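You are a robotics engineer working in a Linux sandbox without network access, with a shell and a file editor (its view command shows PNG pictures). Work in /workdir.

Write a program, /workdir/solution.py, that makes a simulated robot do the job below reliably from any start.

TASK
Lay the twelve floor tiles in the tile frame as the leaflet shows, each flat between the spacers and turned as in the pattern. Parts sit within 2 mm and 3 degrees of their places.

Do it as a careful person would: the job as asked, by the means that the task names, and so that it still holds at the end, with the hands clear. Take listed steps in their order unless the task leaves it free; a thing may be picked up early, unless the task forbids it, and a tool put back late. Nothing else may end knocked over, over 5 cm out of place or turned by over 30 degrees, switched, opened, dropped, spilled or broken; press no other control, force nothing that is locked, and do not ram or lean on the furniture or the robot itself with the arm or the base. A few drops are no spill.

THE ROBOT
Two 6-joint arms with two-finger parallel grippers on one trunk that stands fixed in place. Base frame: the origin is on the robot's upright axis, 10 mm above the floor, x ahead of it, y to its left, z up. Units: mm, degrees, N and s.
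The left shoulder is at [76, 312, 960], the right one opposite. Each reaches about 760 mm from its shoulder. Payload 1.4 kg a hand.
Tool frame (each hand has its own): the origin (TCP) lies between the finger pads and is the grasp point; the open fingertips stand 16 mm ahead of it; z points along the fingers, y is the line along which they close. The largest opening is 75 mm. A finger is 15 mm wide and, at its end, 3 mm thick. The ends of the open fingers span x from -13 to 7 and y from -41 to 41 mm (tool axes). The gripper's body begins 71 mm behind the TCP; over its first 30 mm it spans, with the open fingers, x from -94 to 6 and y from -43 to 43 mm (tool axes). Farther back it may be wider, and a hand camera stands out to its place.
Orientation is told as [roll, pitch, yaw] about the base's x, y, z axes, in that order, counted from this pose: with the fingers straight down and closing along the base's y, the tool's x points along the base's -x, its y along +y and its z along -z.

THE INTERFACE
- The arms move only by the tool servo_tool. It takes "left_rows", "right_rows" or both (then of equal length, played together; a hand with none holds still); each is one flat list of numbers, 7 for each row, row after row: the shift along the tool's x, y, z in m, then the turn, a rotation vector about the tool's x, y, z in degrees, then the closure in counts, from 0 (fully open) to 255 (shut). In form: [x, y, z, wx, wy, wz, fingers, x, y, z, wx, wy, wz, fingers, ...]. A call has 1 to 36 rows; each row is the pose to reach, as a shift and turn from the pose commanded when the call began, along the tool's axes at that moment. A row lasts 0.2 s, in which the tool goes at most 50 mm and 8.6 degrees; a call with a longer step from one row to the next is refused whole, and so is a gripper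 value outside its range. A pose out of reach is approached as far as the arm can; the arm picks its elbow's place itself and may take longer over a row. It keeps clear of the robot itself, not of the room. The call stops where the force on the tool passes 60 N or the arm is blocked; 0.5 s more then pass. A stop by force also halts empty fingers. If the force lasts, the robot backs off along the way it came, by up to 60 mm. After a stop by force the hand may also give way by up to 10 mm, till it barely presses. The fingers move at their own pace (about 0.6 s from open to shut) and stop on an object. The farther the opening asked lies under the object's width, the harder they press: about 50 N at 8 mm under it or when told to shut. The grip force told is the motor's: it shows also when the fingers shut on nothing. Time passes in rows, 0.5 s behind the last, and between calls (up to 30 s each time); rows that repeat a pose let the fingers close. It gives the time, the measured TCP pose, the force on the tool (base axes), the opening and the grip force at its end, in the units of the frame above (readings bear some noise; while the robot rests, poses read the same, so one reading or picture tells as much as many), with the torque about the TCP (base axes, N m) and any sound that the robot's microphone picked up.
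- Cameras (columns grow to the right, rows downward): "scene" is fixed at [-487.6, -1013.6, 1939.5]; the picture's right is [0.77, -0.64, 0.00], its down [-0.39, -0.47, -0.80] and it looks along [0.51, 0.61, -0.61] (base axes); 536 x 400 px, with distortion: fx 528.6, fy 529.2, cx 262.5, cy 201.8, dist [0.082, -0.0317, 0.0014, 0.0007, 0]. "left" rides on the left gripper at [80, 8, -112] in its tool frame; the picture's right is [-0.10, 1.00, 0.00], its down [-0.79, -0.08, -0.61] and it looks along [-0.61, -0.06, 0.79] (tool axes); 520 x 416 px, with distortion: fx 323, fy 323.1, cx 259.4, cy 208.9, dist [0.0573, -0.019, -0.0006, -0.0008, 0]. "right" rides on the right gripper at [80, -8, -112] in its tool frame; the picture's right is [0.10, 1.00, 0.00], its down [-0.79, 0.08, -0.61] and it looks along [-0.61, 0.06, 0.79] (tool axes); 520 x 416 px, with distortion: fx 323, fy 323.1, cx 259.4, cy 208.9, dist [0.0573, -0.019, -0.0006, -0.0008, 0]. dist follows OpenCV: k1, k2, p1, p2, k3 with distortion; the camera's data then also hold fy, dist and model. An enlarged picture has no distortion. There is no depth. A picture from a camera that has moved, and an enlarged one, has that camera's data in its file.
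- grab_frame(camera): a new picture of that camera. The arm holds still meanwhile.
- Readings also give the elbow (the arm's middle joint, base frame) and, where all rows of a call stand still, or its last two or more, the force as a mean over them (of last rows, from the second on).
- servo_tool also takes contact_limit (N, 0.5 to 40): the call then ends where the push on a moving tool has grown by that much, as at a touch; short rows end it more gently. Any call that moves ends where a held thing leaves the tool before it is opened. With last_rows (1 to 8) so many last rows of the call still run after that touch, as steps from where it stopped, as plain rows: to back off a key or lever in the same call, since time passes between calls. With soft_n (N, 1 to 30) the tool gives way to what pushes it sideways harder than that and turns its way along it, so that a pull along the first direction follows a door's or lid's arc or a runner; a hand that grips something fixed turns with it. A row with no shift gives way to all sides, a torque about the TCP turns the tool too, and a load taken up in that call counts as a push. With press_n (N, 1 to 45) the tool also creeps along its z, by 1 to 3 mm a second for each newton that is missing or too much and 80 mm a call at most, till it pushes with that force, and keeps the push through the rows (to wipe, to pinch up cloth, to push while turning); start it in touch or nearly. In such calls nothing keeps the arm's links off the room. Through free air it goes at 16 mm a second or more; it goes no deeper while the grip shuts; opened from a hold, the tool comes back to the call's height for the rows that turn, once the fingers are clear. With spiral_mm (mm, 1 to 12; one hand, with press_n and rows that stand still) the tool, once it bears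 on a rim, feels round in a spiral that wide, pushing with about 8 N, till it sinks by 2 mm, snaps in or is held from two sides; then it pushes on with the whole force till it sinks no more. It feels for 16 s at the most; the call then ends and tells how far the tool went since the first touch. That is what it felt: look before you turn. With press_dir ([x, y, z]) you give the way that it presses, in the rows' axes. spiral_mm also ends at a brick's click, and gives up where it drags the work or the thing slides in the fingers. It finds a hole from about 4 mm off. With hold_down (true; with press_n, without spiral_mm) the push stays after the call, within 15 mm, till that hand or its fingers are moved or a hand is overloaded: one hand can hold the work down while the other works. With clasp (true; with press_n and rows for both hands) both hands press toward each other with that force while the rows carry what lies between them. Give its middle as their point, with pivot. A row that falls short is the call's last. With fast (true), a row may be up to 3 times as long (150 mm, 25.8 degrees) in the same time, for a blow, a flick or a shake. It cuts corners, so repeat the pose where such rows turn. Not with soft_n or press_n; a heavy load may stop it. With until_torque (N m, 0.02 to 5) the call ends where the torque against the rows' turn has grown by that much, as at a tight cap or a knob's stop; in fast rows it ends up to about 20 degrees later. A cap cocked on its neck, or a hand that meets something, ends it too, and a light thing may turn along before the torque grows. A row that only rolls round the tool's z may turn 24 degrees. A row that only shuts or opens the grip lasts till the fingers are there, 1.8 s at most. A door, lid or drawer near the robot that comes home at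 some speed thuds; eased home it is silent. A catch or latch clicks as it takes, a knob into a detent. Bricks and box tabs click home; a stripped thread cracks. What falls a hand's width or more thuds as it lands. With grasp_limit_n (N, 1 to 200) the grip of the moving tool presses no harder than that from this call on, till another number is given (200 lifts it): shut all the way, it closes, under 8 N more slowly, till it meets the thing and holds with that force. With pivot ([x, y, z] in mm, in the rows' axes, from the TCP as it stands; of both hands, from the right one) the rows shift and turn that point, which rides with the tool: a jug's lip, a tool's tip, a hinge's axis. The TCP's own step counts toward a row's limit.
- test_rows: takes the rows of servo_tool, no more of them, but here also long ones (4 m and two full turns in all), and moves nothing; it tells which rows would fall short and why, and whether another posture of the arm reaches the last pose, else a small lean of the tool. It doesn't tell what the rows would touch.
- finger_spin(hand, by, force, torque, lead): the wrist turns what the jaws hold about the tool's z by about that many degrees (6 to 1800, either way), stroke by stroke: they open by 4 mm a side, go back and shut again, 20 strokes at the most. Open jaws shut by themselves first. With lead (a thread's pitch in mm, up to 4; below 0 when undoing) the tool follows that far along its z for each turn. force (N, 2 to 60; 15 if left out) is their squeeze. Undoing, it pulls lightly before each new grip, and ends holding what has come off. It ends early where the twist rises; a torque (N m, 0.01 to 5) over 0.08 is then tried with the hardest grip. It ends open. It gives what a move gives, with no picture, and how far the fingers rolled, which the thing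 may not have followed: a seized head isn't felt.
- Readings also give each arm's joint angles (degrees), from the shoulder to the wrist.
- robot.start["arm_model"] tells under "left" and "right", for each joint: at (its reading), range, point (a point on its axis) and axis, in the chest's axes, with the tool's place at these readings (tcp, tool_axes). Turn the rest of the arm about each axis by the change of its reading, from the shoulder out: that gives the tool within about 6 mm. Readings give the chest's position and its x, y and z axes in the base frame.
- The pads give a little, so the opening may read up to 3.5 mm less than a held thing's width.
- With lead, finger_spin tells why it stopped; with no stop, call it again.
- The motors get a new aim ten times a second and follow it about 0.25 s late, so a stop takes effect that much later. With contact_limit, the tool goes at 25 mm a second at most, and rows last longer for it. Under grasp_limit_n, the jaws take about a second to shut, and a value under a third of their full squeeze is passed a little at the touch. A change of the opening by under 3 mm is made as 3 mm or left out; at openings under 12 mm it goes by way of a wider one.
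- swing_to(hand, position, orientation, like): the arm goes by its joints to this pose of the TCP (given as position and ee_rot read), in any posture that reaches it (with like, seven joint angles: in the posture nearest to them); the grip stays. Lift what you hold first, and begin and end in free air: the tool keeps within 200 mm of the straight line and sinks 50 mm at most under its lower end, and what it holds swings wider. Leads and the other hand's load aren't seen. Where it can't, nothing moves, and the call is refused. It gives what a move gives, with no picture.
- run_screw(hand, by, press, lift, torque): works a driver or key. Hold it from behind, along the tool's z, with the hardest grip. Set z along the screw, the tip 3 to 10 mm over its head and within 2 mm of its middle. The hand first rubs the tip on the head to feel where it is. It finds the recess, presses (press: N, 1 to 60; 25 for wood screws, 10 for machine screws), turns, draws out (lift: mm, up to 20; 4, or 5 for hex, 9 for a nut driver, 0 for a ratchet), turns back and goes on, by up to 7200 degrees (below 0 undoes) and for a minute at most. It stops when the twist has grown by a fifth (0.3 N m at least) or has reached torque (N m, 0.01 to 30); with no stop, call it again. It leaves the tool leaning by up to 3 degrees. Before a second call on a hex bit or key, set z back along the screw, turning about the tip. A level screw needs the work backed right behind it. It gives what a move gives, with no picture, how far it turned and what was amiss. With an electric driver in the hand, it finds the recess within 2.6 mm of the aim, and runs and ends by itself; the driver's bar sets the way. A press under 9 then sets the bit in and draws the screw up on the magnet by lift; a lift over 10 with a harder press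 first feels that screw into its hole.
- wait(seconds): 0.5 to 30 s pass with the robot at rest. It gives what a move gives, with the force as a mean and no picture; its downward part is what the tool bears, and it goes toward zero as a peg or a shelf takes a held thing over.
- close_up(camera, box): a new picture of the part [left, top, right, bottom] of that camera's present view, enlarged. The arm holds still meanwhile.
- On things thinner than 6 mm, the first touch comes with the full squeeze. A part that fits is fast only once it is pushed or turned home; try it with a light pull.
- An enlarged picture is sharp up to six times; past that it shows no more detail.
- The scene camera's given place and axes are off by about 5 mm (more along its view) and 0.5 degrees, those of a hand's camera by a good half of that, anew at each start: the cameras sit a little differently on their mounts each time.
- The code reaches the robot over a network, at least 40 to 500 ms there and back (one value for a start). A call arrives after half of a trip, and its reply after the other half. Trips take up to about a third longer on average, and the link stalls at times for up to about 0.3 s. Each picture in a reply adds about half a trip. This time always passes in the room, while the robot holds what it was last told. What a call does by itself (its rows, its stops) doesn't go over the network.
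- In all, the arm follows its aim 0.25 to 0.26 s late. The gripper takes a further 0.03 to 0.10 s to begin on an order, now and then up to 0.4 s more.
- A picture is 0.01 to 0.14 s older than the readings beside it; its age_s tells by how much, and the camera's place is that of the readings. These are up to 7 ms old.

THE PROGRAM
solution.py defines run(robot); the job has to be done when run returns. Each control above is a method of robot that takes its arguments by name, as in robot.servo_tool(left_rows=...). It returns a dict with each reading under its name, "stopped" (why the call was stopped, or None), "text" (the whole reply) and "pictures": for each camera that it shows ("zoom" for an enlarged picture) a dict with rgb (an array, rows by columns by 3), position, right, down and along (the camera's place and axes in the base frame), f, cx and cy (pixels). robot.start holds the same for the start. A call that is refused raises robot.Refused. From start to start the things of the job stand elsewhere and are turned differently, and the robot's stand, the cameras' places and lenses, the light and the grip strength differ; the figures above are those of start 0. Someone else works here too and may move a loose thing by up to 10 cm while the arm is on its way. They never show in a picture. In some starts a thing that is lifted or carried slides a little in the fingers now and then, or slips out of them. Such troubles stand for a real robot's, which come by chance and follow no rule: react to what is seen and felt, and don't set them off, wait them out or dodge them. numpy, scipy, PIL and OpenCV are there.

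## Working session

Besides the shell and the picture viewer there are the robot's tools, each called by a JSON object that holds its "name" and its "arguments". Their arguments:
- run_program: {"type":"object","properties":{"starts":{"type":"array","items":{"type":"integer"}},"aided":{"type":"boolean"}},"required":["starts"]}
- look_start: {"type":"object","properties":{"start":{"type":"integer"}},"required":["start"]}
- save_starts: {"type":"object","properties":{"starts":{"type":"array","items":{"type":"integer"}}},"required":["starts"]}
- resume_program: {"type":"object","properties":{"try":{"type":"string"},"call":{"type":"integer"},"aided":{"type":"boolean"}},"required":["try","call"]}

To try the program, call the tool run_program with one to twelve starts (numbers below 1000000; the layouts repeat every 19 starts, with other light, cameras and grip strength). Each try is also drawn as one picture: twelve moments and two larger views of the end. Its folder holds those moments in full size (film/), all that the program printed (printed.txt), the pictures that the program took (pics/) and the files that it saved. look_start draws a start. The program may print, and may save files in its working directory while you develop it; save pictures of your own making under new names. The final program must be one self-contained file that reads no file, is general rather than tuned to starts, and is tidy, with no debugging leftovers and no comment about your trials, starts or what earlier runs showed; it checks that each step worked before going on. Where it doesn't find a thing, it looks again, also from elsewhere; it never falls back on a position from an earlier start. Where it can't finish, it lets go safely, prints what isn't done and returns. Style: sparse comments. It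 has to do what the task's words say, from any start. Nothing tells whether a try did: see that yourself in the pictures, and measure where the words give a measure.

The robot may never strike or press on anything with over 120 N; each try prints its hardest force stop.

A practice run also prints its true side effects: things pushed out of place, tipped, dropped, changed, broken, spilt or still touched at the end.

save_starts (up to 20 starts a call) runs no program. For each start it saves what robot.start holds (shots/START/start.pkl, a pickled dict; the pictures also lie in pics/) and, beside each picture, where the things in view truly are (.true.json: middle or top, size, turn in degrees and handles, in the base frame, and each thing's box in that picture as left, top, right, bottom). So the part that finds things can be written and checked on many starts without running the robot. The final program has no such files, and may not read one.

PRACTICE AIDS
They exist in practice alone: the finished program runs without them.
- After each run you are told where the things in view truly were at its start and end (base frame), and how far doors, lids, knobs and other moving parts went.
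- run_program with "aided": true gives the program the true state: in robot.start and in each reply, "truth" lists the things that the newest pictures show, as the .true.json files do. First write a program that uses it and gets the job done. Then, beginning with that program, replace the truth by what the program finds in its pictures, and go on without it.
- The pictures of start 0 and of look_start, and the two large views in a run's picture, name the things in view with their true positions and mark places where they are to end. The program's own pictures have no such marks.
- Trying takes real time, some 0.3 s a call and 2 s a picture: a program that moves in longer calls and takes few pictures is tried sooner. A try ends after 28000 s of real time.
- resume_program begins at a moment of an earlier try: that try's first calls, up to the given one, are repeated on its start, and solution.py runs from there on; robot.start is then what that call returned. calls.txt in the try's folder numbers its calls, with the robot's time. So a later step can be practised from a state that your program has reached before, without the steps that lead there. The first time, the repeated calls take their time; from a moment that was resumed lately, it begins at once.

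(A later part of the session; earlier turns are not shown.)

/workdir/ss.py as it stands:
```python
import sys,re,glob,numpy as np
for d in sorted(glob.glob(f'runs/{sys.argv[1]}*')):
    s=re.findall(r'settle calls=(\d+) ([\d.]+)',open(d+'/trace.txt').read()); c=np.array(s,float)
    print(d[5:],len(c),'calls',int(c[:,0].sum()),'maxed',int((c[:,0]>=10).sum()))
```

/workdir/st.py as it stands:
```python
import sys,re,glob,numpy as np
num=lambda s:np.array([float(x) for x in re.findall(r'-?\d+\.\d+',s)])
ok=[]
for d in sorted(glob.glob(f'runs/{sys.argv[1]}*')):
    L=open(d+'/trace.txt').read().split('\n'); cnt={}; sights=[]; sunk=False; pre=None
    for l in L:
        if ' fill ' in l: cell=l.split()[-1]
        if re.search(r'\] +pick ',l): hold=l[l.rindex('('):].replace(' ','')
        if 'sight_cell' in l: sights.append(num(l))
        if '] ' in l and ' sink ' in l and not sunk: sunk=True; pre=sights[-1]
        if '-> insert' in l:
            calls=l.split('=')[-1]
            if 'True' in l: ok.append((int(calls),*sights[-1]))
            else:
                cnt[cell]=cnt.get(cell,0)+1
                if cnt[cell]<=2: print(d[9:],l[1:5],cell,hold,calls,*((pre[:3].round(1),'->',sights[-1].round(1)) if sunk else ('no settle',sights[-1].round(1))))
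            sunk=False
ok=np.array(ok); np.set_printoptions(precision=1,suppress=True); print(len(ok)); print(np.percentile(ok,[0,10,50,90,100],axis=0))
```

```bash
cd /workdir; python3 ss.py 023 | tr '\n' ';'; python3 st.py 023 | cut -c1-120; python3 mv3.py 023; grep -h -B7 "do not get round" runs/023_*/trace.txt | tr -s ' ' | cut -c1-110
```

```text
023_start19 78 calls 338 maxed 15;023_start22 62 calls 199 maxed 6;023_start23 92 calls 230 maxed 6;023_start25 71 calls 200 maxed 2;023_start30 61 calls 133 maxed 4;023_start31 84 calls 244 maxed 6;023_start32 63 calls 114 maxed 1;023_start35 66 calls 165 maxed 5;023_start36 70 calls 195 maxed 6;023_start6 68 calls 221 maxed 5;start19  561 cell11 (R,0,38)4.50 47 no settle [ 2.9 -3.8 16.1 -1.8 -1.  -0.4 -4.7]
start23  279 cell20 (L,2,0)4.50 34 no settle [ 0.4  2.5  9.6  1.  -0.   0.  -5.1]
start23  434 cell01 (L,3,16)8.00 37 no settle [-2.1  1.5  9.1 -0.1 -0.2 -0.1 -8.8]
start23  782 cell02 (L,0,0)8.00 34 no settle [-0.8 -3.3 10.8 -0.6 -0.3  0.  -8.4]
start25  611 cell02 (R,3,0)4.50 33 no settle [ 1.7  1.6  9.5  0.6 -1.   0.2 -5. ]
start31  139 cell00 (L,3,28)8.00 26 [-1.5 -2.3 11.7] -> [-0.8 -3.4  6.  -1.2 -0.2  0.2 -7.9]
start31  180 cell00 (L,3,28)8.00 35 no settle [-4.5 -6.6  6.4 -1.6  1.6  0.3 -7.9]
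start31  265 cell10 (L,2,22)4.50 35 no settle [-0.4  1.3  7.4  1.2  0.5 -0.1 -4.7]
start36  584 cell32 (R,1,8)8.00 35 no settle [ 0.2  3.   9.9  0.9 -0.  -0.3 -8. ]
120
[[ 8.  -1.8 -1.4 -0.1 -1.1 -1.4 -0.8 -9.3]
 [10.  -0.7 -0.7  0.3 -0.6 -0.7 -0.3 -8.6]
 [17.  -0.2 -0.1  1.8  0.  -0.1 -0.  -5. ]
 [29.1  0.6  0.8  2.9  0.6  0.5  0.3 -4. ]
 [45.   1.4  1.3  4.   1.   1.6  0.6 -0.6]]
const sin1 sin12 sinlean sin4 shift
0 -1 389 [-0.46 -0.01  0.10 -0.03  0.00 -0.01] mad0 0.09 mad 0.09 within 0.09 runs [-0.07  0.07]
0 1 420 [ 0.46 -0.04 -0.08  0.02  0.01  0.01] mad0 0.09 mad 0.09 within 0.09 runs [-0.05  0.06]
1 -1 764 [-1.81 -1.38  0.73 -0.39  0.08 -0.01] mad0 0.37 mad 0.30 within 0.28 runs [-0.55  0.16]
1 1 1328 [ 1.28  0.53 -0.24  0.01 -0.11 -0.22] mad0 0.30 mad 0.26 within 0.24 runs [-0.14  0.10]
2 -1 642 [-1.13 -0.05  0.01 -0.24  0.08  0.67] mad0 0.33 mad 0.33 within 0.32 runs [-0.20  0.23]
2 1 693 [ 0.58 -0.17  0.21  0.20  0.06  0.00] mad0 0.34 mad 0.33 within 0.30 runs [-0.08  0.35]
3 -1 1336 [-0.58 -0.22  0.49 -1.06 -0.08 -0.00] mad0 0.35 mad 0.31 within 0.29 runs [-0.26  0.15]
3 1 914 [ 0.75  0.10 -0.71 -0.13 -0.01 -0.27] mad0 0.29 mad 0.26 within 0.24 runs [-0.14  0.13]
4 -1 472 [-0.67 -0.19  0.10 -0.02  0.62  0.02] mad0 0.23 mad 0.19 within 0.17 runs [-0.16  0.16]
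4 1 476 [ 0.70  0.36 -0.23 -0.02  0.52 -0.06] mad0 0.22 mad 0.19 within 0.16 runs [-0.16  0.15]
5 -1 559 [-0.62 -0.08 -0.11  0.05 -0.03  0.07] mad0 0.14 mad 0.13 within 0.11 runs [-0.12  0.13]
5 1 548 [ 0.63  0.09  0.05 -0.05  0.06 -0.07] mad0 0.15 mad 0.15 within 0.13 runs [-0.12  0.09]
[ 350] -> seated cell30 True ([ 2.29 -0.00 1.23 1.29 -2.16 0.53], [ 1.46 -0.24 -0.04 0.00 -0.00 0.47], 0.88, 0
[ 350] fill cell01
[ 350] -> plan (blue<[417.67 -78.66 766.06] y3.1 t0.7> 0.99, (L, 3, 16), None)
[ 350] pick blue<[417.67 -78.66 766.06] y3.1 t0.7> 0.99 (L, 3, 16) 8.00
[ 354] -> sight_tiles 3 found, 8 loose
[ 356] -> settle calls=0 0.73
[ 367] -> settle calls=10 4.82
[ 367] !! the fingers do not get round the tile
--
[ 493] -> seated cell01 True ([-0.40 0.59 -0.32 -0.47 0.21 -0.12], [-0.47 0.67 -0.02 -0.01 0.01 -0.00], 0.99, 
[ 493] fill cell32
[ 493] -> plan (red<[518.84 236.21 766.50] y-96.9 t1.1> 0.90, (L, 1, 0), None)
[ 493] pick red<[518.84 236.21 766.50] y-96.9 t1.1> 0.90 (L, 1, 0) 8.00
[ 500] -> sight_tiles 1 found, 4 loose
[ 504] -> settle calls=2 0.53
[ 515] -> settle calls=10 3.22
[ 515] !! the fingers do not get round the tile
```

```bash
cd /workdir && ls && cat build.py && wc -l src/*.py && cat src/a_geom.py src/b_arm.py
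```

```text
an1.py
build.py
c1.py
c2.py
c3.py
c4.py
calib.py
cb.py
cc.py
d1.py
d10.py
d11.py
d12.py
d13.py
d14.py
d15.py
d16.py
d2.py
d3.py
d4.py
d5.py
d6.py
d7.py
d8.py
d9.py
dev
e1.py
ed.py
explib.py
f.sh
f1.py
h1.py
ins.sh
keep
kin.py
kin0.py
lib.py
m.py
mont.py
mv.py
mv2.py
mv3.py
ov.py
pics
pv.py
reach.py
runs
shots
solution.py
src
src_bak1
src_bak2
src_bak3
ss.py
st.py
start0
sv.py
t1.py
t2.py
t3.py
tr.sh
trace.txt
v
import sys,glob
# usage: build.py [parts-letters] [dev files...]
letters=sys.argv[1] if len(sys.argv)>1 else 'abcdefgh'
parts=[f for f in sorted(glob.glob('src/[a-h]_*.py')) if f[4] in letters]+sys.argv[2:]
text='\n\n\n'.join(open(f).read().strip('\n') for f in parts)+'\n'
open('solution.py','w').write(text)
print(parts,len(text.splitlines()),'lines')
  119 src/a_geom.py
  210 src/b_arm.py
  156 src/c_shapes.py
  236 src/d_vision.py
  138 src/e_bench.py
   57 src/f_plan.py
  367 src/g_job.py
   12 src/t_kin.py
 1295 total
"""Lays twelve floor tiles in their frame, row by row, guided by the hand cameras."""
import contextlib
import itertools

import cv2
import numpy as np
from numpy.linalg import inv, norm
from scipy.ndimage import gaussian_filter1d
from scipy.spatial.transform import Rotation

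RAD = np.pi / 180


# ---------------------------------------------------------------- poses

def rx(a):
    c, s = np.cos(a * RAD), np.sin(a * RAD)
    return np.array([[1, 0, 0], [0, c, -s], [0, s, c]])


def ry(a):
    c, s = np.cos(a * RAD), np.sin(a * RAD)
    return np.array([[c, 0, s], [0, 1, 0], [-s, 0, c]])


def rz(a):
    c, s = np.cos(a * RAD), np.sin(a * RAD)
    return np.array([[c, -s, 0], [s, c, 0], [0, 0, 1]])


def pose(p=(0, 0, 0), rot=np.eye(3)):
    T = np.eye(4)
    T[:3, :3], T[:3, 3] = rot, p
    return T


def rotvec(rot):
    return Rotation.from_matrix(rot).as_rotvec(degrees=True)


def turn(v):
    return Rotation.from_rotvec(v, degrees=True).as_matrix()


def moved(T, v):
    """T shifted by v[:3] and turned about its own origin by v[3:], both in outer axes."""
    return pose(T[:3, 3] + v[:3], turn(v[3:]) @ T[:3, :3])


def gap(A, B):
    """The step v with moved(B, v) == A."""
    return np.r_[A[:3, 3] - B[:3, 3], rotvec(A[:3, :3] @ B[:3, :3].T)]


def apart(A, B):
    return norm(A[:2, 3] - B[:2, 3])


def raised(T, dz):
    return pose(T[:3, 3] + (0, 0, dz), T[:3, :3])


def apply(T, points):
    return np.asarray(points, float) @ T[:3, :3].T + T[:3, 3]


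def yaw_of(T):
    return np.arctan2(T[1, 0] - T[0, 1], T[0, 0] + T[1, 1]) / RAD


def tilt_of(T):
    return np.arccos(np.clip(T[2, 2], -1, 1)) / RAD


def wrap(a, period=360):
    return (a + period / 2) % period - period / 2


# ---------------------------------------------------------------- the arms

DOWN = np.diag([-1.0, 1, -1])
SIDES = {"left": 1, "right": -1}
UPPER, FORE, FORE_BEND, WRIST = 264.0, 252.24, 13.76, 74.0
WRIST_TO_TCP = np.array([44.0, 0, 166.3])


def facing(yaw, lean=0.0):
    return rz(yaw) @ ry(-lean) @ DOWN


def forward(side, q):
    lean = 180 - q[1] - q[2] - q[3]
    angles = np.array([q[1], q[1] + q[2] - FORE_BEND, 180 - lean]) * RAD
    links = np.array([UPPER, FORE, WRIST])
    rot = rz(q[0]) @ ry(-lean) @ rx(q[4]) @ rz(q[5]) @ DOWN
    wrist = rz(q[0]) @ (20 + links @ np.sin(angles), 0, links @ np.cos(angles))
    return pose(wrist + (60, 300 * side, 960) + rot @ WRIST_TO_TCP, rot)


def joints(side, T, reach=UPPER + FORE):
    """Joint angles for a tool pose; a wrist beyond reach is drawn in at its own height."""
    w = T[:3, 3] - T[:3, :3] @ WRIST_TO_TCP - (60, 300 * side, 960)
    az = np.arctan2(w[1], w[0]) / RAD
    rot = rz(-az) @ T[:3, :3] @ DOWN
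    lean = np.arctan2(-rot[0, 2], rot[2, 2]) / RAD
    r = np.hypot(w[0], w[1]) - 20 - WRIST * np.sin(lean * RAD)
    z = w[2] + WRIST * np.cos(lean * RAD)
    r = min(r, np.sqrt(max(reach ** 2 - z * z, 0)))
    bend = np.arccos(np.clip((r * r + z * z - UPPER ** 2 - FORE ** 2) / (2 * UPPER * FORE), -1, 1))
    shoulder = (np.arctan2(r, z) - np.arctan2(FORE * np.sin(bend), UPPER + FORE * np.cos(bend))) / RAD
    elbow = bend / RAD + FORE_BEND
    return np.array([az, shoulder, elbow, 180 - lean - shoulder - elbow,
                     np.arcsin(-rot[1, 2]) / RAD, np.arctan2(rot[1, 0], rot[1, 1]) / RAD])


def jacobian(side, q, point=np.eye(4)):
    T = forward(side, q) @ point
    return np.array([gap(forward(side, q + d) @ point, T) for d in np.eye(6) * 0.01]).T * 100

LOWEST = np.array([-100.0, -35, 38, -88, -88, -118])
HIGHEST = np.array([100.0, 95, 160, 88, 88, 118])
REACH = 504.0
DEAD_BAND = np.array([[-0.5, -1.1, -1.2, -0.5, -0.75, -0.6], [0.45, 0.85, 0.55, 0.7, 0.7, 0.65]])
BAND_UNDER_LOAD = np.array([[0, -1.2, 0, -1.4, 0.7, 0], [0, 0.5, 0, -0.3, 0.5, 0]])
STICK = np.array([0.25, 0.25, 0.35, 0.4, 0.35, 0.4])
SCATTER = np.array([0.05, 0.08, 0.16, 0.09, 0.06, 0.08])
JOINT_SETS = [list(c) for n in range(1, 7) for c in itertools.combinations(range(6), n)]
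FULL_OPENING = 75.0
HAND_CORNERS = [(100, 0, -112)] + [(x, y, -85) for x in (-94, 6) for y in (-60, 60)]
BODY_FRONT, BODY_TOP = 180, 930


class Setback(Exception):
    """A step went wrong; the work goes on after a fresh look."""


class Arm:
    """Drives one arm joint by joint, leading each joint by its dead band."""

    def __init__(self, robot, name):
        self.robot, self.name, self.side = robot, name, SIDES[name]
        self.offsets, self.flange = np.zeros(6), np.eye(4)
        self.gains, self.parked, self.calibrated = [], False, False
        self.trim = np.zeros((2, 6))
        self.closure = 0
        self.take(robot.start)
        self.aim = self.q
        self.mount = inv(self.reading) @ camera_pose(robot.start["pictures"][name])
        self.camera = self.mount
        self.synchronise()

    def take(self, reply):
        self.reply = reply
        rot = Rotation.from_euler("xyz", reply[self.name + "_ee_rot"], degrees=True).as_matrix()
        self.reading = pose(reply[self.name + "_position"], rot @ DOWN)
        self.q = joints(self.side, self.reading)
        self.width = reply[self.name + "_width"]

    @property
    def tool(self):
        return forward(self.side, self.q + self.offsets) @ self.flange

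    @property
    def holding(self):
        return self.closure == 255 and 2 * HALF - 6 < self.width < 2 * HALF + 3

    def solve(self, T):
        return joints(self.side, T @ inv(self.flange)) - self.offsets

    def margin(self, T):
        """Degrees to the nearest joint limit; 4 mm of room to the robot's body count as one."""
        q, (x, _, z) = self.solve(T), apply(T, HAND_CORNERS).T
        return min(*(q - LOWEST), *(HIGHEST - q), *np.maximum(x - BODY_FRONT, z - BODY_TOP) / 4)

    def synchronise(self):
        """Makes the commanded pose known, by commanding the pose that is read."""
        self.aim = self.q
        try:
            self.take(self.robot.swing_to(
                hand=self.name, position=list(self.reply[self.name + "_position"]),
                orientation=list(self.reply[self.name + "_ee_rot"]),
                like=list(self.reply[self.name + "_joint angles"])))
        except self.robot.Refused:
            pass

    def play(self, path):
        """Commands a path of joint angles, with rows put in where a step is too long."""
        path = list(path)
        while path:
            base, rows = inv(forward(self.side, self.aim)), []
            while path and len(rows) < 7 * 22:
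                step = gap(forward(self.side, path[0]), forward(self.side, self.aim))
                parts = np.ceil(max(norm(step[:3]) / 42, norm(step[3:]) / 7.8))
                self.aim = path.pop(0) if parts <= 1 else self.aim + (path[0] - self.aim) / parts
                row = base @ forward(self.side, self.aim)
                rows += [*(row[:3, 3] / 1000), *rotvec(row[:3, :3]), self.closure]
            try:
                self.take(self.robot.servo_tool(**{self.name + "_rows": [float(v) for v in rows]}))
                trouble = self.reply["stopped"] or abs(self.aim - self.q).max() > 8 and "the pose was not reached"
            except self.robot.Refused as refusal:
                trouble = refusal
            if trouble or "as far as the arm can" in self.reply["text"]:
                self.synchronise()
            if trouble:
                raise Setback(f"{self.name} arm: {trouble}")

    def lead(self, q, way=np.zeros(6)):
        """How far the command must lie beyond q for each joint to turn that way, or to rest."""
        load = np.sin(RAD * np.array([0, q[1], 0, 180 - q[1:4].sum(), q[4], 0]))
        band = DEAD_BAND + BAND_UNDER_LOAD * load + self.trim
        return np.select([way < 0, way > 0], band, band.mean(0))

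    def finish(self, path, goal, way):
        """Plays the path, lets the joints rest in mid band, and learns from those that were led."""
        self.play(path + [goal + self.lead(goal)])
        for j in np.flatnonzero(way):
            self.trim[int(way[j] > 0), j] += 0.4 * np.clip(goal[j] - self.q[j], -0.5, 0.5)
        self.trim = np.clip(self.trim, -1.2, 1.2)

    def go(self, *stations, pace=25):
        """Straight runs of the TCP through the stations; the wrist turns by way of its joints."""
        line, self.parked = [self.q], False
        for T in stations:
            here, goal = line[-1], self.solve(T)
            A, B = forward(self.side, here), forward(self.side, goal)
            step = gap(B, A)
            n = int(max(norm(step[:3]) / pace, norm(step[3:]) / 5, norm((goal - here)[[0, 5]], 1) / 5)) + 2
            for s in np.arange(1, n + 1) / n:
                s -= 0.08 * np.sin(2 * np.pi * s)
                between = pose(A[:3, 3] + s * step[:3], forward(self.side, here + s * (goal - here))[:3, :3])
                line.append(np.clip(joints(self.side, between, REACH), LOWEST, HIGHEST))
        steps = np.diff(line, axis=0)
        way, path = np.zeros(6), []
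        for q, step in zip(line[1:], steps):
            way = np.where(abs(step) > 0.02, np.sign(step), way)
            if not path:
                path.append(self.q + 0.8 * self.lead(q, way) + 0.2 * self.lead(q))
            path.append(q + self.lead(q, way))
        self.finish(path + path[-1:] * 3, line[-1], way * (steps[-4:].sum(0) * way > 0.5))

    def shift(self, change):
        """Turns the joints by small angles; a step too small to break free takes a run-up."""
        way, goal = np.sign(change), self.q + change
        back = -way * (abs(change) < STICK)
        start = self.q + back * STICK
        path = [start + self.lead(goal, back)] * 2 if back.any() else []
        path += [start + s * (goal - start) + self.lead(goal, way) for s in (0, 0.5, 1, 1, 1, 1)]
        self.finish(path, goal, way)

    def misfit(self, target, limits, point, slide=0):
        """The error of a point of the tool and its Jacobian, both in units of the limits.

        With slide, the sideways error counts where the shoulder alone would lower the point to
        that many mm below the target.
        """
        J = jacobian(self.side, self.q + self.offsets, self.flange @ point)
        error, weigh = gap(target, self.tool @ point), np.eye(6)
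        if slide:
            weigh[:2, 2] = -J[:2, 1] / J[2, 1]
            error[:2] -= weigh[:2, 2] * slide
        error = weigh @ error / limits
        worst = max(norm(error[:2]), abs(error[2]), norm(error[3:5]), abs(error[5]))
        return worst, error, weigh @ J / np.c_[limits]

    def settle(self, target, limits, point=np.eye(4), slide=0, tries=10):
        """Corrects again and again, each time by those joints that promise the least error."""
        for attempt in range(tries):
            worst, error, J = self.misfit(target, limits, point, slide)
            if worst < 1 + 0.03 * attempt:
                return True
            options = []
            for chosen in JOINT_SETS:
                change = np.zeros(6)
                change[chosen] = np.linalg.lstsq(J[:, chosen], error, rcond=None)[0]
                left = norm(error - J @ change) ** 2 + norm(J[:, chosen] * SCATTER[chosen]) ** 2
                options.append((left, tuple(change)))
            self.shift(np.clip(min(options)[1], -3, 3))
        return self.misfit(target, limits, point, slide)[0] < 2.5

    def sink(self, depth):
        """Lowers (or lifts) the tool by the shoulder alone, which keeps it on a known arc."""
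        rate = jacobian(self.side, self.q + self.offsets)[2, 1]
        goal = self.q - np.eye(6)[1] * depth / rate
        lead = self.lead(goal, np.sign(goal - self.q))
        path = [self.q + s * (goal - self.q) + lead for s in (0, 0.25, 0.5, 0.75, 1, 1, 1)]
        self.finish(path, goal, np.zeros(6))

    def grip(self, opening):
        self.closure = int(round(np.clip(3.4 * (FULL_OPENING - opening), 0, 255)))
        self.play([self.q + self.lead(self.q)] * 5)

    def snap(self, box):
        return self.robot.close_up(camera=self.name, box=[float(v) for v in box])["pictures"]["zoom"]

    def look(self):
        picture = self.snap(WIDE)
        self.gains.append(white_balance(picture))
        return View(picture, self.tool, self.camera, self.width, np.median(self.gains, axis=0))

    def enlarge(self, view, T):
        """A closer view of the tile at T in the present wide view."""
        pixels = view.project(apply(T, TILE_CORNERS))[0]
        size = np.array(WIDE[2:])
        half = size * min(((np.ptp(pixels, axis=0) + 24) / size).max() * 0.58, 0.5)
        middle = np.clip((pixels.min(0) + pixels.max(0)) / 2, half, size - half)
        picture = self.snap(np.clip(np.r_[middle - half, middle + half], 0, np.r_[size, size]))
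        return View(picture, view.tool, self.camera, self.width, np.median(self.gains, axis=0))

    def measure(self, view, colour, T, blockers=()):
        """Fits a tile in the wide view, and then more finely in a closer one."""
        tile = fit_tile(view, colour, T, blockers, CLOSE_EDGES)
        if not tile.sure:
            tile = next((t for t in find_tiles(view, T, 24) if t.colour == colour), tile)
        finer = fit_tile(self.enlarge(view, tile.pose), colour, tile.pose, blockers, CLOSE_EDGES)
        return finer if finer.match > tile.match - 0.15 else tile

    def viewpoint(self, point, distance, swing=0, leans=(0, 10, 20, 30, 40)):
        """A pose within reach that shows the point clear of the fingers, or None."""
        bearing = np.arctan2(point[1] - 300 * self.side, point[0] - 60) / RAD
        for lean in leans:
            rot = facing(bearing + swing, lean)
            T = pose(point - rot @ (distance * ry(-24)[:, 2] + self.camera[:3, 3]), rot)
            if self.margin(T) > 3 and T[0, 3] > 200 and T[2, 3] > point[2] + 70:
                return T


def camera_pose(picture):
    u, _, v = np.linalg.svd(np.array([picture["right"], picture["down"], picture["along"]]).T)
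    return pose(picture["position"], u @ v)
```

```bash
cd /workdir && cat src/c_shapes.py src/d_vision.py
```

```text
# ---------------------------------------------------------------- shapes
# A tile's origin is the middle of its top, with x toward the middle of the pattern.
# The frame's origin is the middle of the rim's top, with x along the long rows.

HALF, THICK, PITCH, ROUNDING, DECAL = 24.5, 16.0, 53.0, 0.56, 0.1
RIM_OUT, RIM_IN = (125.9, 99.4), (104.95, 78.45)
RIM_HEIGHT, BED, SPACER_TOP, SEATED_TOP = 21.0, -5.65, -1.0, 10.0
COLOURS = ("red", "blue", "yellow")
CHANNELS = {"white": lambda c: c.min(-1), "light": lambda c: c.mean(-1), "lit": lambda c: c[..., 0],
            "green": lambda c: c[..., 1], "red": lambda c: c @ (1, -1, 0), "blue": lambda c: c @ (-1, 0, 1),
            "yellow": lambda c: c @ (1, 0, -1),
            "same": lambda c: -norm((c - c[:, -3:].mean(1, keepdims=True)) @ (np.eye(3) - 0.2), axis=-1)}
BLOOM = np.array([0.25, 0.25, 0.25, 0, 0, 0, 0, 0])
ALWAYS = (0, 0, 0, -1)


def line(a, b, toward, channel, n, shown=ALWAYS, also=ALWAYS, rounding=0):
    """Edge points: place, tangent, the side where the channel is higher, the channel, the radius
    by which the edge is rounded, and two planes beyond which the camera must be to see it."""
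    a, b = np.array(a, float), np.array(b, float)
    return [np.r_[a + (b - a) * (k + 0.5) / n, (b - a) / norm(b - a), toward, list(CHANNELS).index(channel), rounding,
                  shown, also] for k in range(n)]


def arc(centre, radius, first, last, outward, channel, n):
    return [line((*centre, DECAL) + r @ (radius, -1, 0), (*centre, DECAL) + r @ (radius, 1, 0), outward * r[:, 0],
                 channel, 1)[0] for r in map(rz, np.linspace(first, last, n))]


def is_mark(colour, x, y):
    if colour == "red":
        r = np.hypot(x - 24.6, y - 24.6)
        return (r < 12.03) | (r > 28.56) & (r < 38.45)
    if colour == "blue":
        return (abs(y) < (x - 6.76) * 0.774) | (x < -3.76) & (x > -13.8)
    return abs(y) < (x + 17.64) * 0.4886


def is_bright(colour, x, y):
    if colour == "yellow":
        return ~is_mark(colour, x, y) | (np.hypot(x - HALF, y) < 8.4)
    return is_mark(colour, x, y)


def brightness(colour, rgb):
    return CHANNELS["lit" if colour == "yellow" else "white"](rgb)


def mark_edges(colour):
    if colour == "red":
        return (arc((24.62, 24.62), 12.03, 198, 252, -1, "white", 8)
                + arc((24.62, 24.62), 28.56, 189, 261, 1, "white", 20)
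                + arc((24.62, 24.62), 38.45, 187, 263, -1, "white", 26))
    if colour == "blue":
        edges = (line((-3.76, -23, DECAL), (-3.76, 23, DECAL), (-1, 0, 0), "white", 20)
                 + line((-13.8, -23, DECAL), (-13.8, 23, DECAL), (1, 0, 0), "white", 20))
        for s in (-1, 1):
            edges += line((22.66, s * 12.32, DECAL), (8.72, s * 1.54, DECAL), (1, -s, 0), "white", 12)
        return edges
    edges = arc((24.36, 0), 8.35, 115, 245, -1, "light", 12)
    for s in (-1, 1):
        edges += line((21.3, s * 19.01, DECAL), (-14.6, s * 1.47, DECAL), (-0.5, s, 0), "lit", 22)
    return edges


def tile_edges(colour, with_foot):
    edges, h, top, foot = mark_edges(colour), 24.42 - ROUNDING, -ROUNDING, ROUNDING - 15.92
    for side in map(rz, (0, 90, 180, 270)):
        out = side[:, 0]
        far = line(side @ (h, -22, top), side @ (h, 22, top), side @ (-1, 0, -1), "same", 18, (*-out, -HALF),
                   rounding=ROUNDING)
        edges += [e for e in far if not any(is_mark(colour, *(e[:2] + d * e[3:5])) for d in (-2, 2))]
        if colour != "yellow":
            near = line(side @ (24.42, -24, -0.37), side @ (24.42, 24, -0.37), -out, "white", 32, (*out, 32))
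            edges += [e for e in near if all(is_mark(colour, *(e[:2] + d * e[3:5])) for d in (-1.5, 1.5))]
        for s in (-1, 1):
            for channel, z in ((colour, -1.5), ("same", -7.5))[:1 + with_foot]:
                edges += line(side @ (h, s * h, z), side @ (h, s * h, z - 6), side @ (0, -s, 0), channel, 7,
                              (*out, 2 * HALF), (*-s * side[:, 1], -HALF), ROUNDING)
        for channel in (colour, "same") if with_foot else ():
            edges += line(side @ (h, -24, foot), side @ (h, 24, foot), side @ (-1, 0, 1), channel, 6,
                          (*out, 2 * HALF), rounding=ROUNDING)
    return np.array(edges)


def frame_edges():
    edges = []
    for k, side in enumerate(map(rz, (0, 90, 180, 270))):
        for size, z, toward, channel, beyond in ((RIM_OUT, 0, -1, "yellow", -1), (RIM_OUT, -4.5, -1, "yellow", 1),
                                                 (RIM_IN, 0, 1, "yellow", 1), (RIM_IN, BED, -1, "white", -1)):
            r = 0.75 * (z == 0)
            x, y = size[k % 2] + toward * r, size[1 - k % 2] - 3
            edges += line(side @ (x, -y, z - r), side @ (x, y, z - r), side @ (toward, 0, 0), channel, 50,
                          (*beyond * side[:, 0], beyond * x), rounding=r)
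        across, along = ((4, 3), (3, 4))[k % 2]
        for i, j in itertools.product(range(1, across), range(along)):
            x, y = (i - across / 2) * PITCH - 1.14, (j - (along - 1) / 2) * PITCH
            edges += line(side @ (x, y - 19, -2.52), side @ (x, y + 19, -2.52), side @ (-1, 0, -1),
                          "light", 9, (*-side[:, 0], -x), rounding=2.22)
    return np.array(edges)


def finger_edges(opening):
    edges = []
    for s, (a, b, toward, n) in itertools.product((-1, 1), FINGER_OUTLINE):
        a, b = ((x, s * (y + opening / 2), z) for x, y, z in (a, b))
        edges += line(a, b, np.multiply(toward, (1, s, 1)), "green", n)
    return np.array(edges)


def tile_template(colour, yaw):
    """A tile's top in 2 mm cells: its extent, and its brightness with mean 0 and norm 1."""
    x, y = np.tensordot(rz(-yaw)[:2, :2], np.mgrid[-49:50, -49:50] * 2 / 3, 1)
    extent, bright = (cv2.resize(a.astype(np.float32), (33, 33), interpolation=cv2.INTER_AREA)
                      for a in (np.maximum(abs(x), abs(y)) < HALF - 2, is_bright(colour, x, y)))
    pattern = bright - np.average(bright, weights=extent)
    return extent, extent * pattern / np.sqrt((extent * pattern ** 2).sum())


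def frame_template(yaw, cell):
    reach = int(180 / cell)
    x, y = abs(np.tensordot(rz(-yaw)[:2, :2], np.mgrid[-reach:reach + 1, -reach:reach + 1] * cell, 1))
    off = abs(np.maximum(x - RIM_IN[0], y - RIM_IN[1]) - 10.4)
    return np.select([off < 10, off < 12, off < 22], [1.0, 0, -1.0]).astype(np.float32)


TILE_EDGES = {c: tile_edges(c, False) for c in COLOURS}
CLOSE_EDGES = {c: tile_edges(c, True) for c in COLOURS}
FRAME_EDGES = frame_edges()
FINGER_OUTLINE = [((4.5, 0, 16), (-4, 0, 16), (0, -1, 0), 14),
                  ((-9, 0, 11.2), (-19, 0, -2.1), (0, -1, 0), 8),
                  ((7, 3.09, 14), (7, 5.57, 0), (0, 1, 0), 14),
                  ((6.97, 0.4, 16), (6.68, 1.4, 16), (1, 0, 1), 3)]


def outline(x, y, n):
    t = np.linspace(-1, 1, n)
    return np.array([p for a in t for s in (-1, 1) for p in ((a * x, s * y, 0), (s * x, a * y, 0))])


TILE_CORNERS = list(itertools.product((-HALF, HALF), (-HALF, HALF), (-THICK, 0)))
TILE_TOP = np.mgrid[-23:24:2, -23:24:2, 0:1].reshape(3, -1).T
TILE_OUTLINE, RIM_OUTLINE = outline(HALF, HALF, 15), outline(*RIM_OUT, 40)


class Cell:
    """A place in the pattern: every tile turns its x side (a red one its x-y corner) inward."""

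    def __init__(self, column, row):
        x, y = (column - 1.5) * PITCH, (row - 1) * PITCH
        at_end, outer = column in (0, 3), row != 1
        self.column, self.row = column, row
        self.colour = "red" if at_end and outer else "blue" if at_end or outer else "yellow"
        inward = np.arctan2(-np.sign(y), -np.sign(x) * (at_end or not outer)) / RAD
        self.pose = pose((x, y, SEATED_TOP), rz(inward - 45 * (self.colour == "red")))
        self.laid, self.checked = None, False
# ---------------------------------------------------------------- seeing

WIDE, TIPS = (0, 0, 520, 416), (130, 110, 390, 318)
RIGID, TILE_DOUBT = np.full(6, 1e-3), np.array([4, 4, 8, 10, 10, 6])
JOLTS = np.random.default_rng(0).normal(size=(90, 6))


def white_balance(picture):
    """Colour gains that turn the gripper's body, low in a wide picture, to its true grey."""
    grey = np.median(picture["rgb"][365:400, 170:350].reshape(-1, 3), axis=0) / (1, 1, 1.05) + 2
    return grey.mean() / grey


class View:
    """One undistorted picture from a hand camera, with the gripper masked out."""

    def __init__(self, picture, tool, camera, opening, gain):
        self.f, self.centre = picture["f"], np.array([picture["cx"], picture["cy"]]) - 0.5
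        self.tool, self.pose = tool, tool @ camera
        self.rgb = np.asarray(picture["rgb"], np.float32) * gain.astype(np.float32)
        self.free = np.ones(self.rgb.shape[:2], np.uint8)
        hulls = [itertools.product((-96, 9), (-80, 80), (-100, -54))]
        for s in (-1, 1):
            hulls += [[(x, s * (opening / 2 + y), z) for x, ys, z in part for y in ys] for part in (
                ((8, (-1, 4), 17), (-8, (-1, 4), 17), (11, (-1, 8), -4), (-29, (-1, 8), -4)),
                ((11, (-1, 8), -4), (-29, (-1, 8), -4), (12, (-1, 30), -56), (-80, (-1, 30), -56)))]
        for hull in hulls:
            pixels = self.project(apply(tool, list(hull)))[0]
            cv2.fillConvexPoly(self.free, cv2.convexHull(np.round(pixels).astype(np.int32)), 0)
        self.free = cv2.erode(self.free, np.ones((3, 3)), borderValue=0)

    def project(self, points):
        local = (points - self.pose[:3, 3]) @ self.pose[:3, :3]
        return self.centre + self.f * local[..., :2] / np.maximum(local[..., 2:], 8), local

    def sample(self, image, pixels, **how):
        u, v = np.moveaxis(pixels.astype(np.float32), -1, 0)
        return cv2.remap(image, u, v, how.pop("way", cv2.INTER_LINEAR), **how)

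    def shows(self, points, blockers=()):
        pixels, local = self.project(points)
        clear = (self.sample(self.free, pixels[None], way=cv2.INTER_NEAREST)[0] > 0) & (local[:, 2] > 30)
        box = np.array([[-HALF - 1, -HALF - 1, -THICK], [HALF + 1, HALF + 1, 0.7]])[:, None]
        for T in blockers:
            eye = apply(inv(T), self.pose[:3, 3])
            hits = (box - eye) / (apply(inv(T), points) - eye + 1e-9)
            enter, leave = hits.min(0).max(1), hits.max(0).min(1)
            clear &= (enter > leave) | (enter > 1)
        return clear

    def find_edges(self, edges, T, reach, blockers=()):
        """Seeks each visible edge point across its edge; gives the points, the pixels found,
        the normals and how many points should show."""
        eye = apply(inv(T), self.pose[:3, 3])
        edges = edges[(edges[:, 11:].reshape(-1, 2, 4) @ (*eye, -1) > 0).all(1)]
        edges = edges[self.shows(apply(T, edges[:, :3]), blockers)]
        if not len(edges):
            return np.zeros((0, 3)), np.zeros((0, 2)), np.zeros((0, 2)), 0
        pixels, along, across = (self.project(apply(T, edges[:, :3] + 0.1 * d))[0]
                                 for d in (0, edges[:, 3:6], edges[:, 6:9]))
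        along = (along - pixels) / norm(along - pixels, axis=1, keepdims=True)
        normal = along[:, ::-1] * (1, -1)
        normal *= np.sign(((across - pixels) * normal).sum(1, keepdims=True))
        depth = np.maximum(self.project(apply(T, edges[:, :3]))[1][:, 2], 30)
        outset = edges[:, 10] * self.f / depth + BLOOM[edges[:, 9].astype(int)]
        steps = np.arange(-np.ceil(reach) - 3, np.ceil(reach) + 3.1, 0.5)
        grid = pixels[:, None] + (steps - outset[:, None])[..., None] * normal[:, None]
        colours = sum(self.sample(self.rgb, grid + aside * along[:, None], borderMode=cv2.BORDER_REPLICATE)
                      for aside in (-1, 0, 1)) / 3
        profile = np.zeros(grid.shape[:2])
        for c, channel in enumerate(CHANNELS.values()):
            profile[edges[:, 9] == c] = channel(colours[edges[:, 9] == c])
        slope = 2 * gaussian_filter1d(profile, 1.8, axis=1, order=1)
        peak = (slope >= np.roll(slope, 1, 1)) & (slope >= np.roll(slope, -1, 1))
        k = (slope * peak / (1 + (2 * steps / reach) ** 2))[:, 6:-6].argmax(1) + 6
        a, b, c = (slope[np.arange(len(k)), k + d] for d in (-1, 0, 1))
        shift = steps[k] + 0.25 * (a - c) / np.minimum(a - 2 * b + c, -1e-6)
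        good = (b > 2.5) & (b >= a) & (b >= c)
        return edges[good, :3], (pixels + shift[:, None] * normal)[good], normal[good], len(edges)

    def likeness(self, colour, T, blockers=()):
        """The correlation of a tile's pattern at T with the picture."""
        points = TILE_TOP[self.shows(apply(T, TILE_TOP), blockers)]
        if len(points) < 0.4 * len(TILE_TOP):
            return 0
        seen = brightness(colour, self.sample(self.rgb, self.project(apply(T, points))[0][None])[0])
        seen, due = (a - a.mean() for a in (seen, is_bright(colour, *points.T[:2])))
        return seen @ due / (norm(seen) * norm(due) + 1e-9)

    def plan(self, T, half, cell):
        """The picture as seen from straight above the xy plane of T, and where it is valid."""
        grid = np.mgrid[-half:half + 1, -half:half + 1, 0:1][..., 0].transpose(1, 2, 0) * cell
        pixels, local = self.project(apply(T, grid))
        valid = (self.sample(self.free, pixels, way=cv2.INTER_NEAREST) > 0) & (local[..., 2] > 30)
        valid &= local[..., 2] < 650
        return self.sample(cv2.GaussianBlur(self.rgb, (0, 0), 0.7), pixels), valid


class Part:
    """A shape that rides on a body, with some play; after a fit, it tells how well it matched."""

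    def __init__(self, edges, T=np.eye(4), play=RIGID, solid=False):
        self.edges, self.start, self.pose, self.play, self.solid = edges, T, T, np.array(play, float), solid
        self.matched = self.due = 0


def fit(view, T, doubt, parts, reaches, blockers=()):
    """Fits a body and its parts to the picture's edges; gives the body's pose."""
    start, scale = T, view.f / max(norm(T[:3, 3] - view.pose[:3, 3]), 140)
    stiffness = np.concatenate([doubt] + [p.play for p in parts]) ** -2.0
    for reach in reaches:
        reach = max(2, reach * scale)
        found = [view.find_edges(p.edges, T @ p.pose, reach,
                                 [*blockers, *(T @ o.pose for o in parts if o.solid and o is not p)])
                 for p in parts]
        for _ in range(4):
            pairs = [(start, T)] + [(p.start, p.pose) for p in parts]
            H = np.diag(stiffness)
            pull = stiffness * np.concatenate([gap(inv(now) @ was, np.eye(4)) for was, now in pairs])
            for k, (part, (points, pixels, normal, due)) in enumerate(zip(parts, found)):
                at, local = view.project(apply(T @ part.pose, points))
                miss = ((pixels - at) * normal).sum(1)
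                slope = np.c_[normal, -(normal * local[:, :2]).sum(1) / local[:, 2]] * view.f / local[:, 2:]
                slope = slope @ view.pose[:3, :3].T @ T[:3, :3]
                own = slope @ part.pose[:3, :3]
                J = np.c_[slope, np.cross(apply(part.pose, points), slope) * RAD, own, np.cross(points, own) * RAD]
                weight = 2 / (1 + (miss / max(0.4, reach / 5)) ** 2)
                index = np.r_[0:6, 6 * k + 6:6 * k + 12]
                H[np.ix_(index, index)] += J.T * weight @ J
                pull[index] += J.T * weight @ miss
                part.matched, part.due = (1 / (1 + (miss / max(0.8, scale / 4)) ** 4)).sum(), due
            step = np.linalg.solve(H, pull).reshape(-1, 6)
            T = T @ moved(np.eye(4), step[0])
            for part, v in zip(parts, step[1:]):
                part.pose = part.pose @ moved(np.eye(4), v)
    return T


class Tile:
    def __init__(self, colour, T, match=0):
        self.colour, self.pose, self.match = colour, T, match
        self.sure = match > 0.6


def fit_tile(view, colour, T, blockers=(), edges=TILE_EDGES):
    """Fits a tile near T, starting anew from jolted poses while the match is middling."""
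    best = Tile(colour, T)
    for k, jolt in enumerate(JOLTS):
        start = (T, best.pose)[k % 2] @ moved(np.eye(4), jolt * TILE_DOUBT) if k > 2 else T
        part, reaches = Part(edges[colour]), (7, 5, 4, 3, 1.5, 0.9, 0.7, 0.7)[(5, 2, 0)[k % 3]:]
        found = fit(view, start, TILE_DOUBT, [part], reaches, blockers)
        match = part.matched / max(part.due, 60) * view.likeness(colour, found, blockers)
        if match - 0.005 * apart(found, T) > best.match - 0.005 * apart(best.pose, T):
            best = Tile(colour, found, match)
        if best.match > 0.91 - 0.006 * k or k > 1 and best.match < min(0.25 + 0.015 * k, 0.7):
            return best


TEMPLATE_YAWS = np.arange(0, 360, 7.5)
TEMPLATES = {c: [tile_template(c, yaw) for yaw in TEMPLATE_YAWS] for c in COLOURS}


def guess_tiles(view, plane, radius):
    """Places near the plane's origin that look like a tile's top, as (score, colour, pose)."""
    half = int(radius / 2) + 16
    rgb, valid = view.plan(plane, half, 2)
    valid, guesses = valid.astype(np.float32), []
    for colour in COLOURS:
        image, scores = brightness(colour, rgb) * valid, []
        for extent, pattern in TEMPLATES[colour]:
            area, total, squares, match, bias = (cv2.matchTemplate(a, b, cv2.TM_CCORR) for a, b in (
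                (valid, extent), (image, extent), (image ** 2, extent), (image, pattern), (valid, pattern)))
            mean = total / np.maximum(area, 1)
            scores.append((match - mean * bias) / np.sqrt(np.maximum(squares - mean * total, 0) + 2e4))
        scores = np.array(scores)
        best = scores.max(0)
        for i, j in zip(*np.nonzero((best > 0.6) & (best == cv2.dilate(best, np.ones((7, 7)))))):
            spot = pose(2.0 * np.array([i + 16 - half, j + 16 - half, 0]), rz(TEMPLATE_YAWS[scores[:, i, j].argmax()]))
            guesses.append((best[i, j], colour, plane @ spot))
    return guesses


def find_tiles(view, plane, radius, known=()):
    """Tiles whose tops lie about in the plane, within the radius of its origin."""
    guesses = guess_tiles(view, plane, radius) + [(0.7, t.colour, t.pose) for t in known if apart(t.pose, plane) < radius]
    tiles = []
    for _, colour, T in sorted(guesses, key=lambda g: -g[0])[:30]:
        if all(norm(T[:3, 3] - t.pose[:3, 3]) > 30 for t in tiles):
            tile = fit_tile(view, colour, T, [t.pose for t in tiles])
            if tile.match > 0.73 and abs((inv(plane) @ tile.pose)[2, 3]) < 28:
                tiles.append(tile)
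    return tiles


def guess_frame(view, plane, radius):
    """The score and pose of the rim's best match near the plane's origin, and the best pose across it."""
    half = int(radius / 4) + 45
    rgb, valid = view.plan(plane, half, 4)
    r, g, b = np.moveaxis(rgb / (rgb.max(-1, keepdims=True) + 8), -1, 0)
    hue = (g - b) / np.maximum(r - b, 0.05)
    brown = np.clip((r - b - 0.2) / 0.35, 0, 1) * np.exp(-((hue - 0.42) / 0.3) ** 4)
    image = np.where(valid, brown - 0.4, 0).astype(np.float32)
    matches = []
    for yaw in range(0, 180, 3):
        template = frame_template(yaw, 4)
        _, score, _, (j, i) = cv2.minMaxLoc(cv2.matchTemplate(image, template, cv2.TM_CCORR))
        spot = pose(4.0 * np.array([i + 45 - half, j + 45 - half, 0]), rz(yaw))
        matches.append((score / (template > 0).sum(), yaw, plane @ spot))
    score, yaw, best = max(matches)
    return score, [best, max(m for m in matches if abs(wrap(m[1] - yaw, 180)) > 80)[2]]


def fit_camera(pictures, mount):
    """The camera's place on the gripper, from pictures of the fingertips at known openings."""
    views = [View(p, np.eye(4), mount, opening, np.ones(3)) for p, opening in pictures]
    edges = [finger_edges(opening) for _, opening in pictures]
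    shifts = np.mgrid[-7:7.1:0.35, -7:7.1:0.35, -6:7:2].reshape(3, -1).T @ mount[:3, :3].T
    score = 0
    for view, e in zip(views, edges):
        view.free[:] = 1
        blurred = cv2.GaussianBlur(view.rgb[..., 1], (0, 0), 1)
        outer, inner = (view.sample(blurred, view.project(e[:, :3] + d * e[:, 6:9] + shifts[:, None])[0])
                        for d in (0.6, -0.6))
        score += np.tanh((outer - inner) / 15).sum(1)
    shift = shifts[score.argmax()]
    for reach in (5, 4, 3, 2, 2, 2):
        H, pull, matched = np.eye(3) / 25, -shift / 25, 0
        for view, e in zip(views, edges):
            points, pixels, normal, _ = view.find_edges(e, pose(shift), reach)
            at, local = view.project(points + shift)
            miss = ((pixels - at) * normal).sum(1)
            J = np.c_[normal, -(normal * local[:, :2]).sum(1) / local[:, 2]] * view.f / local[:, 2:] @ mount[:3, :3].T
            weight = 1 / (1 + (miss / (reach / 4)) ** 2)
            H, pull, matched = H + J.T * weight @ J, pull + J.T * weight @ miss, matched + (abs(miss) < 1).sum()
        shift = shift + np.linalg.solve(H, pull)
    return pose(-shift) @ mount, matched / sum(map(len, edges))
```

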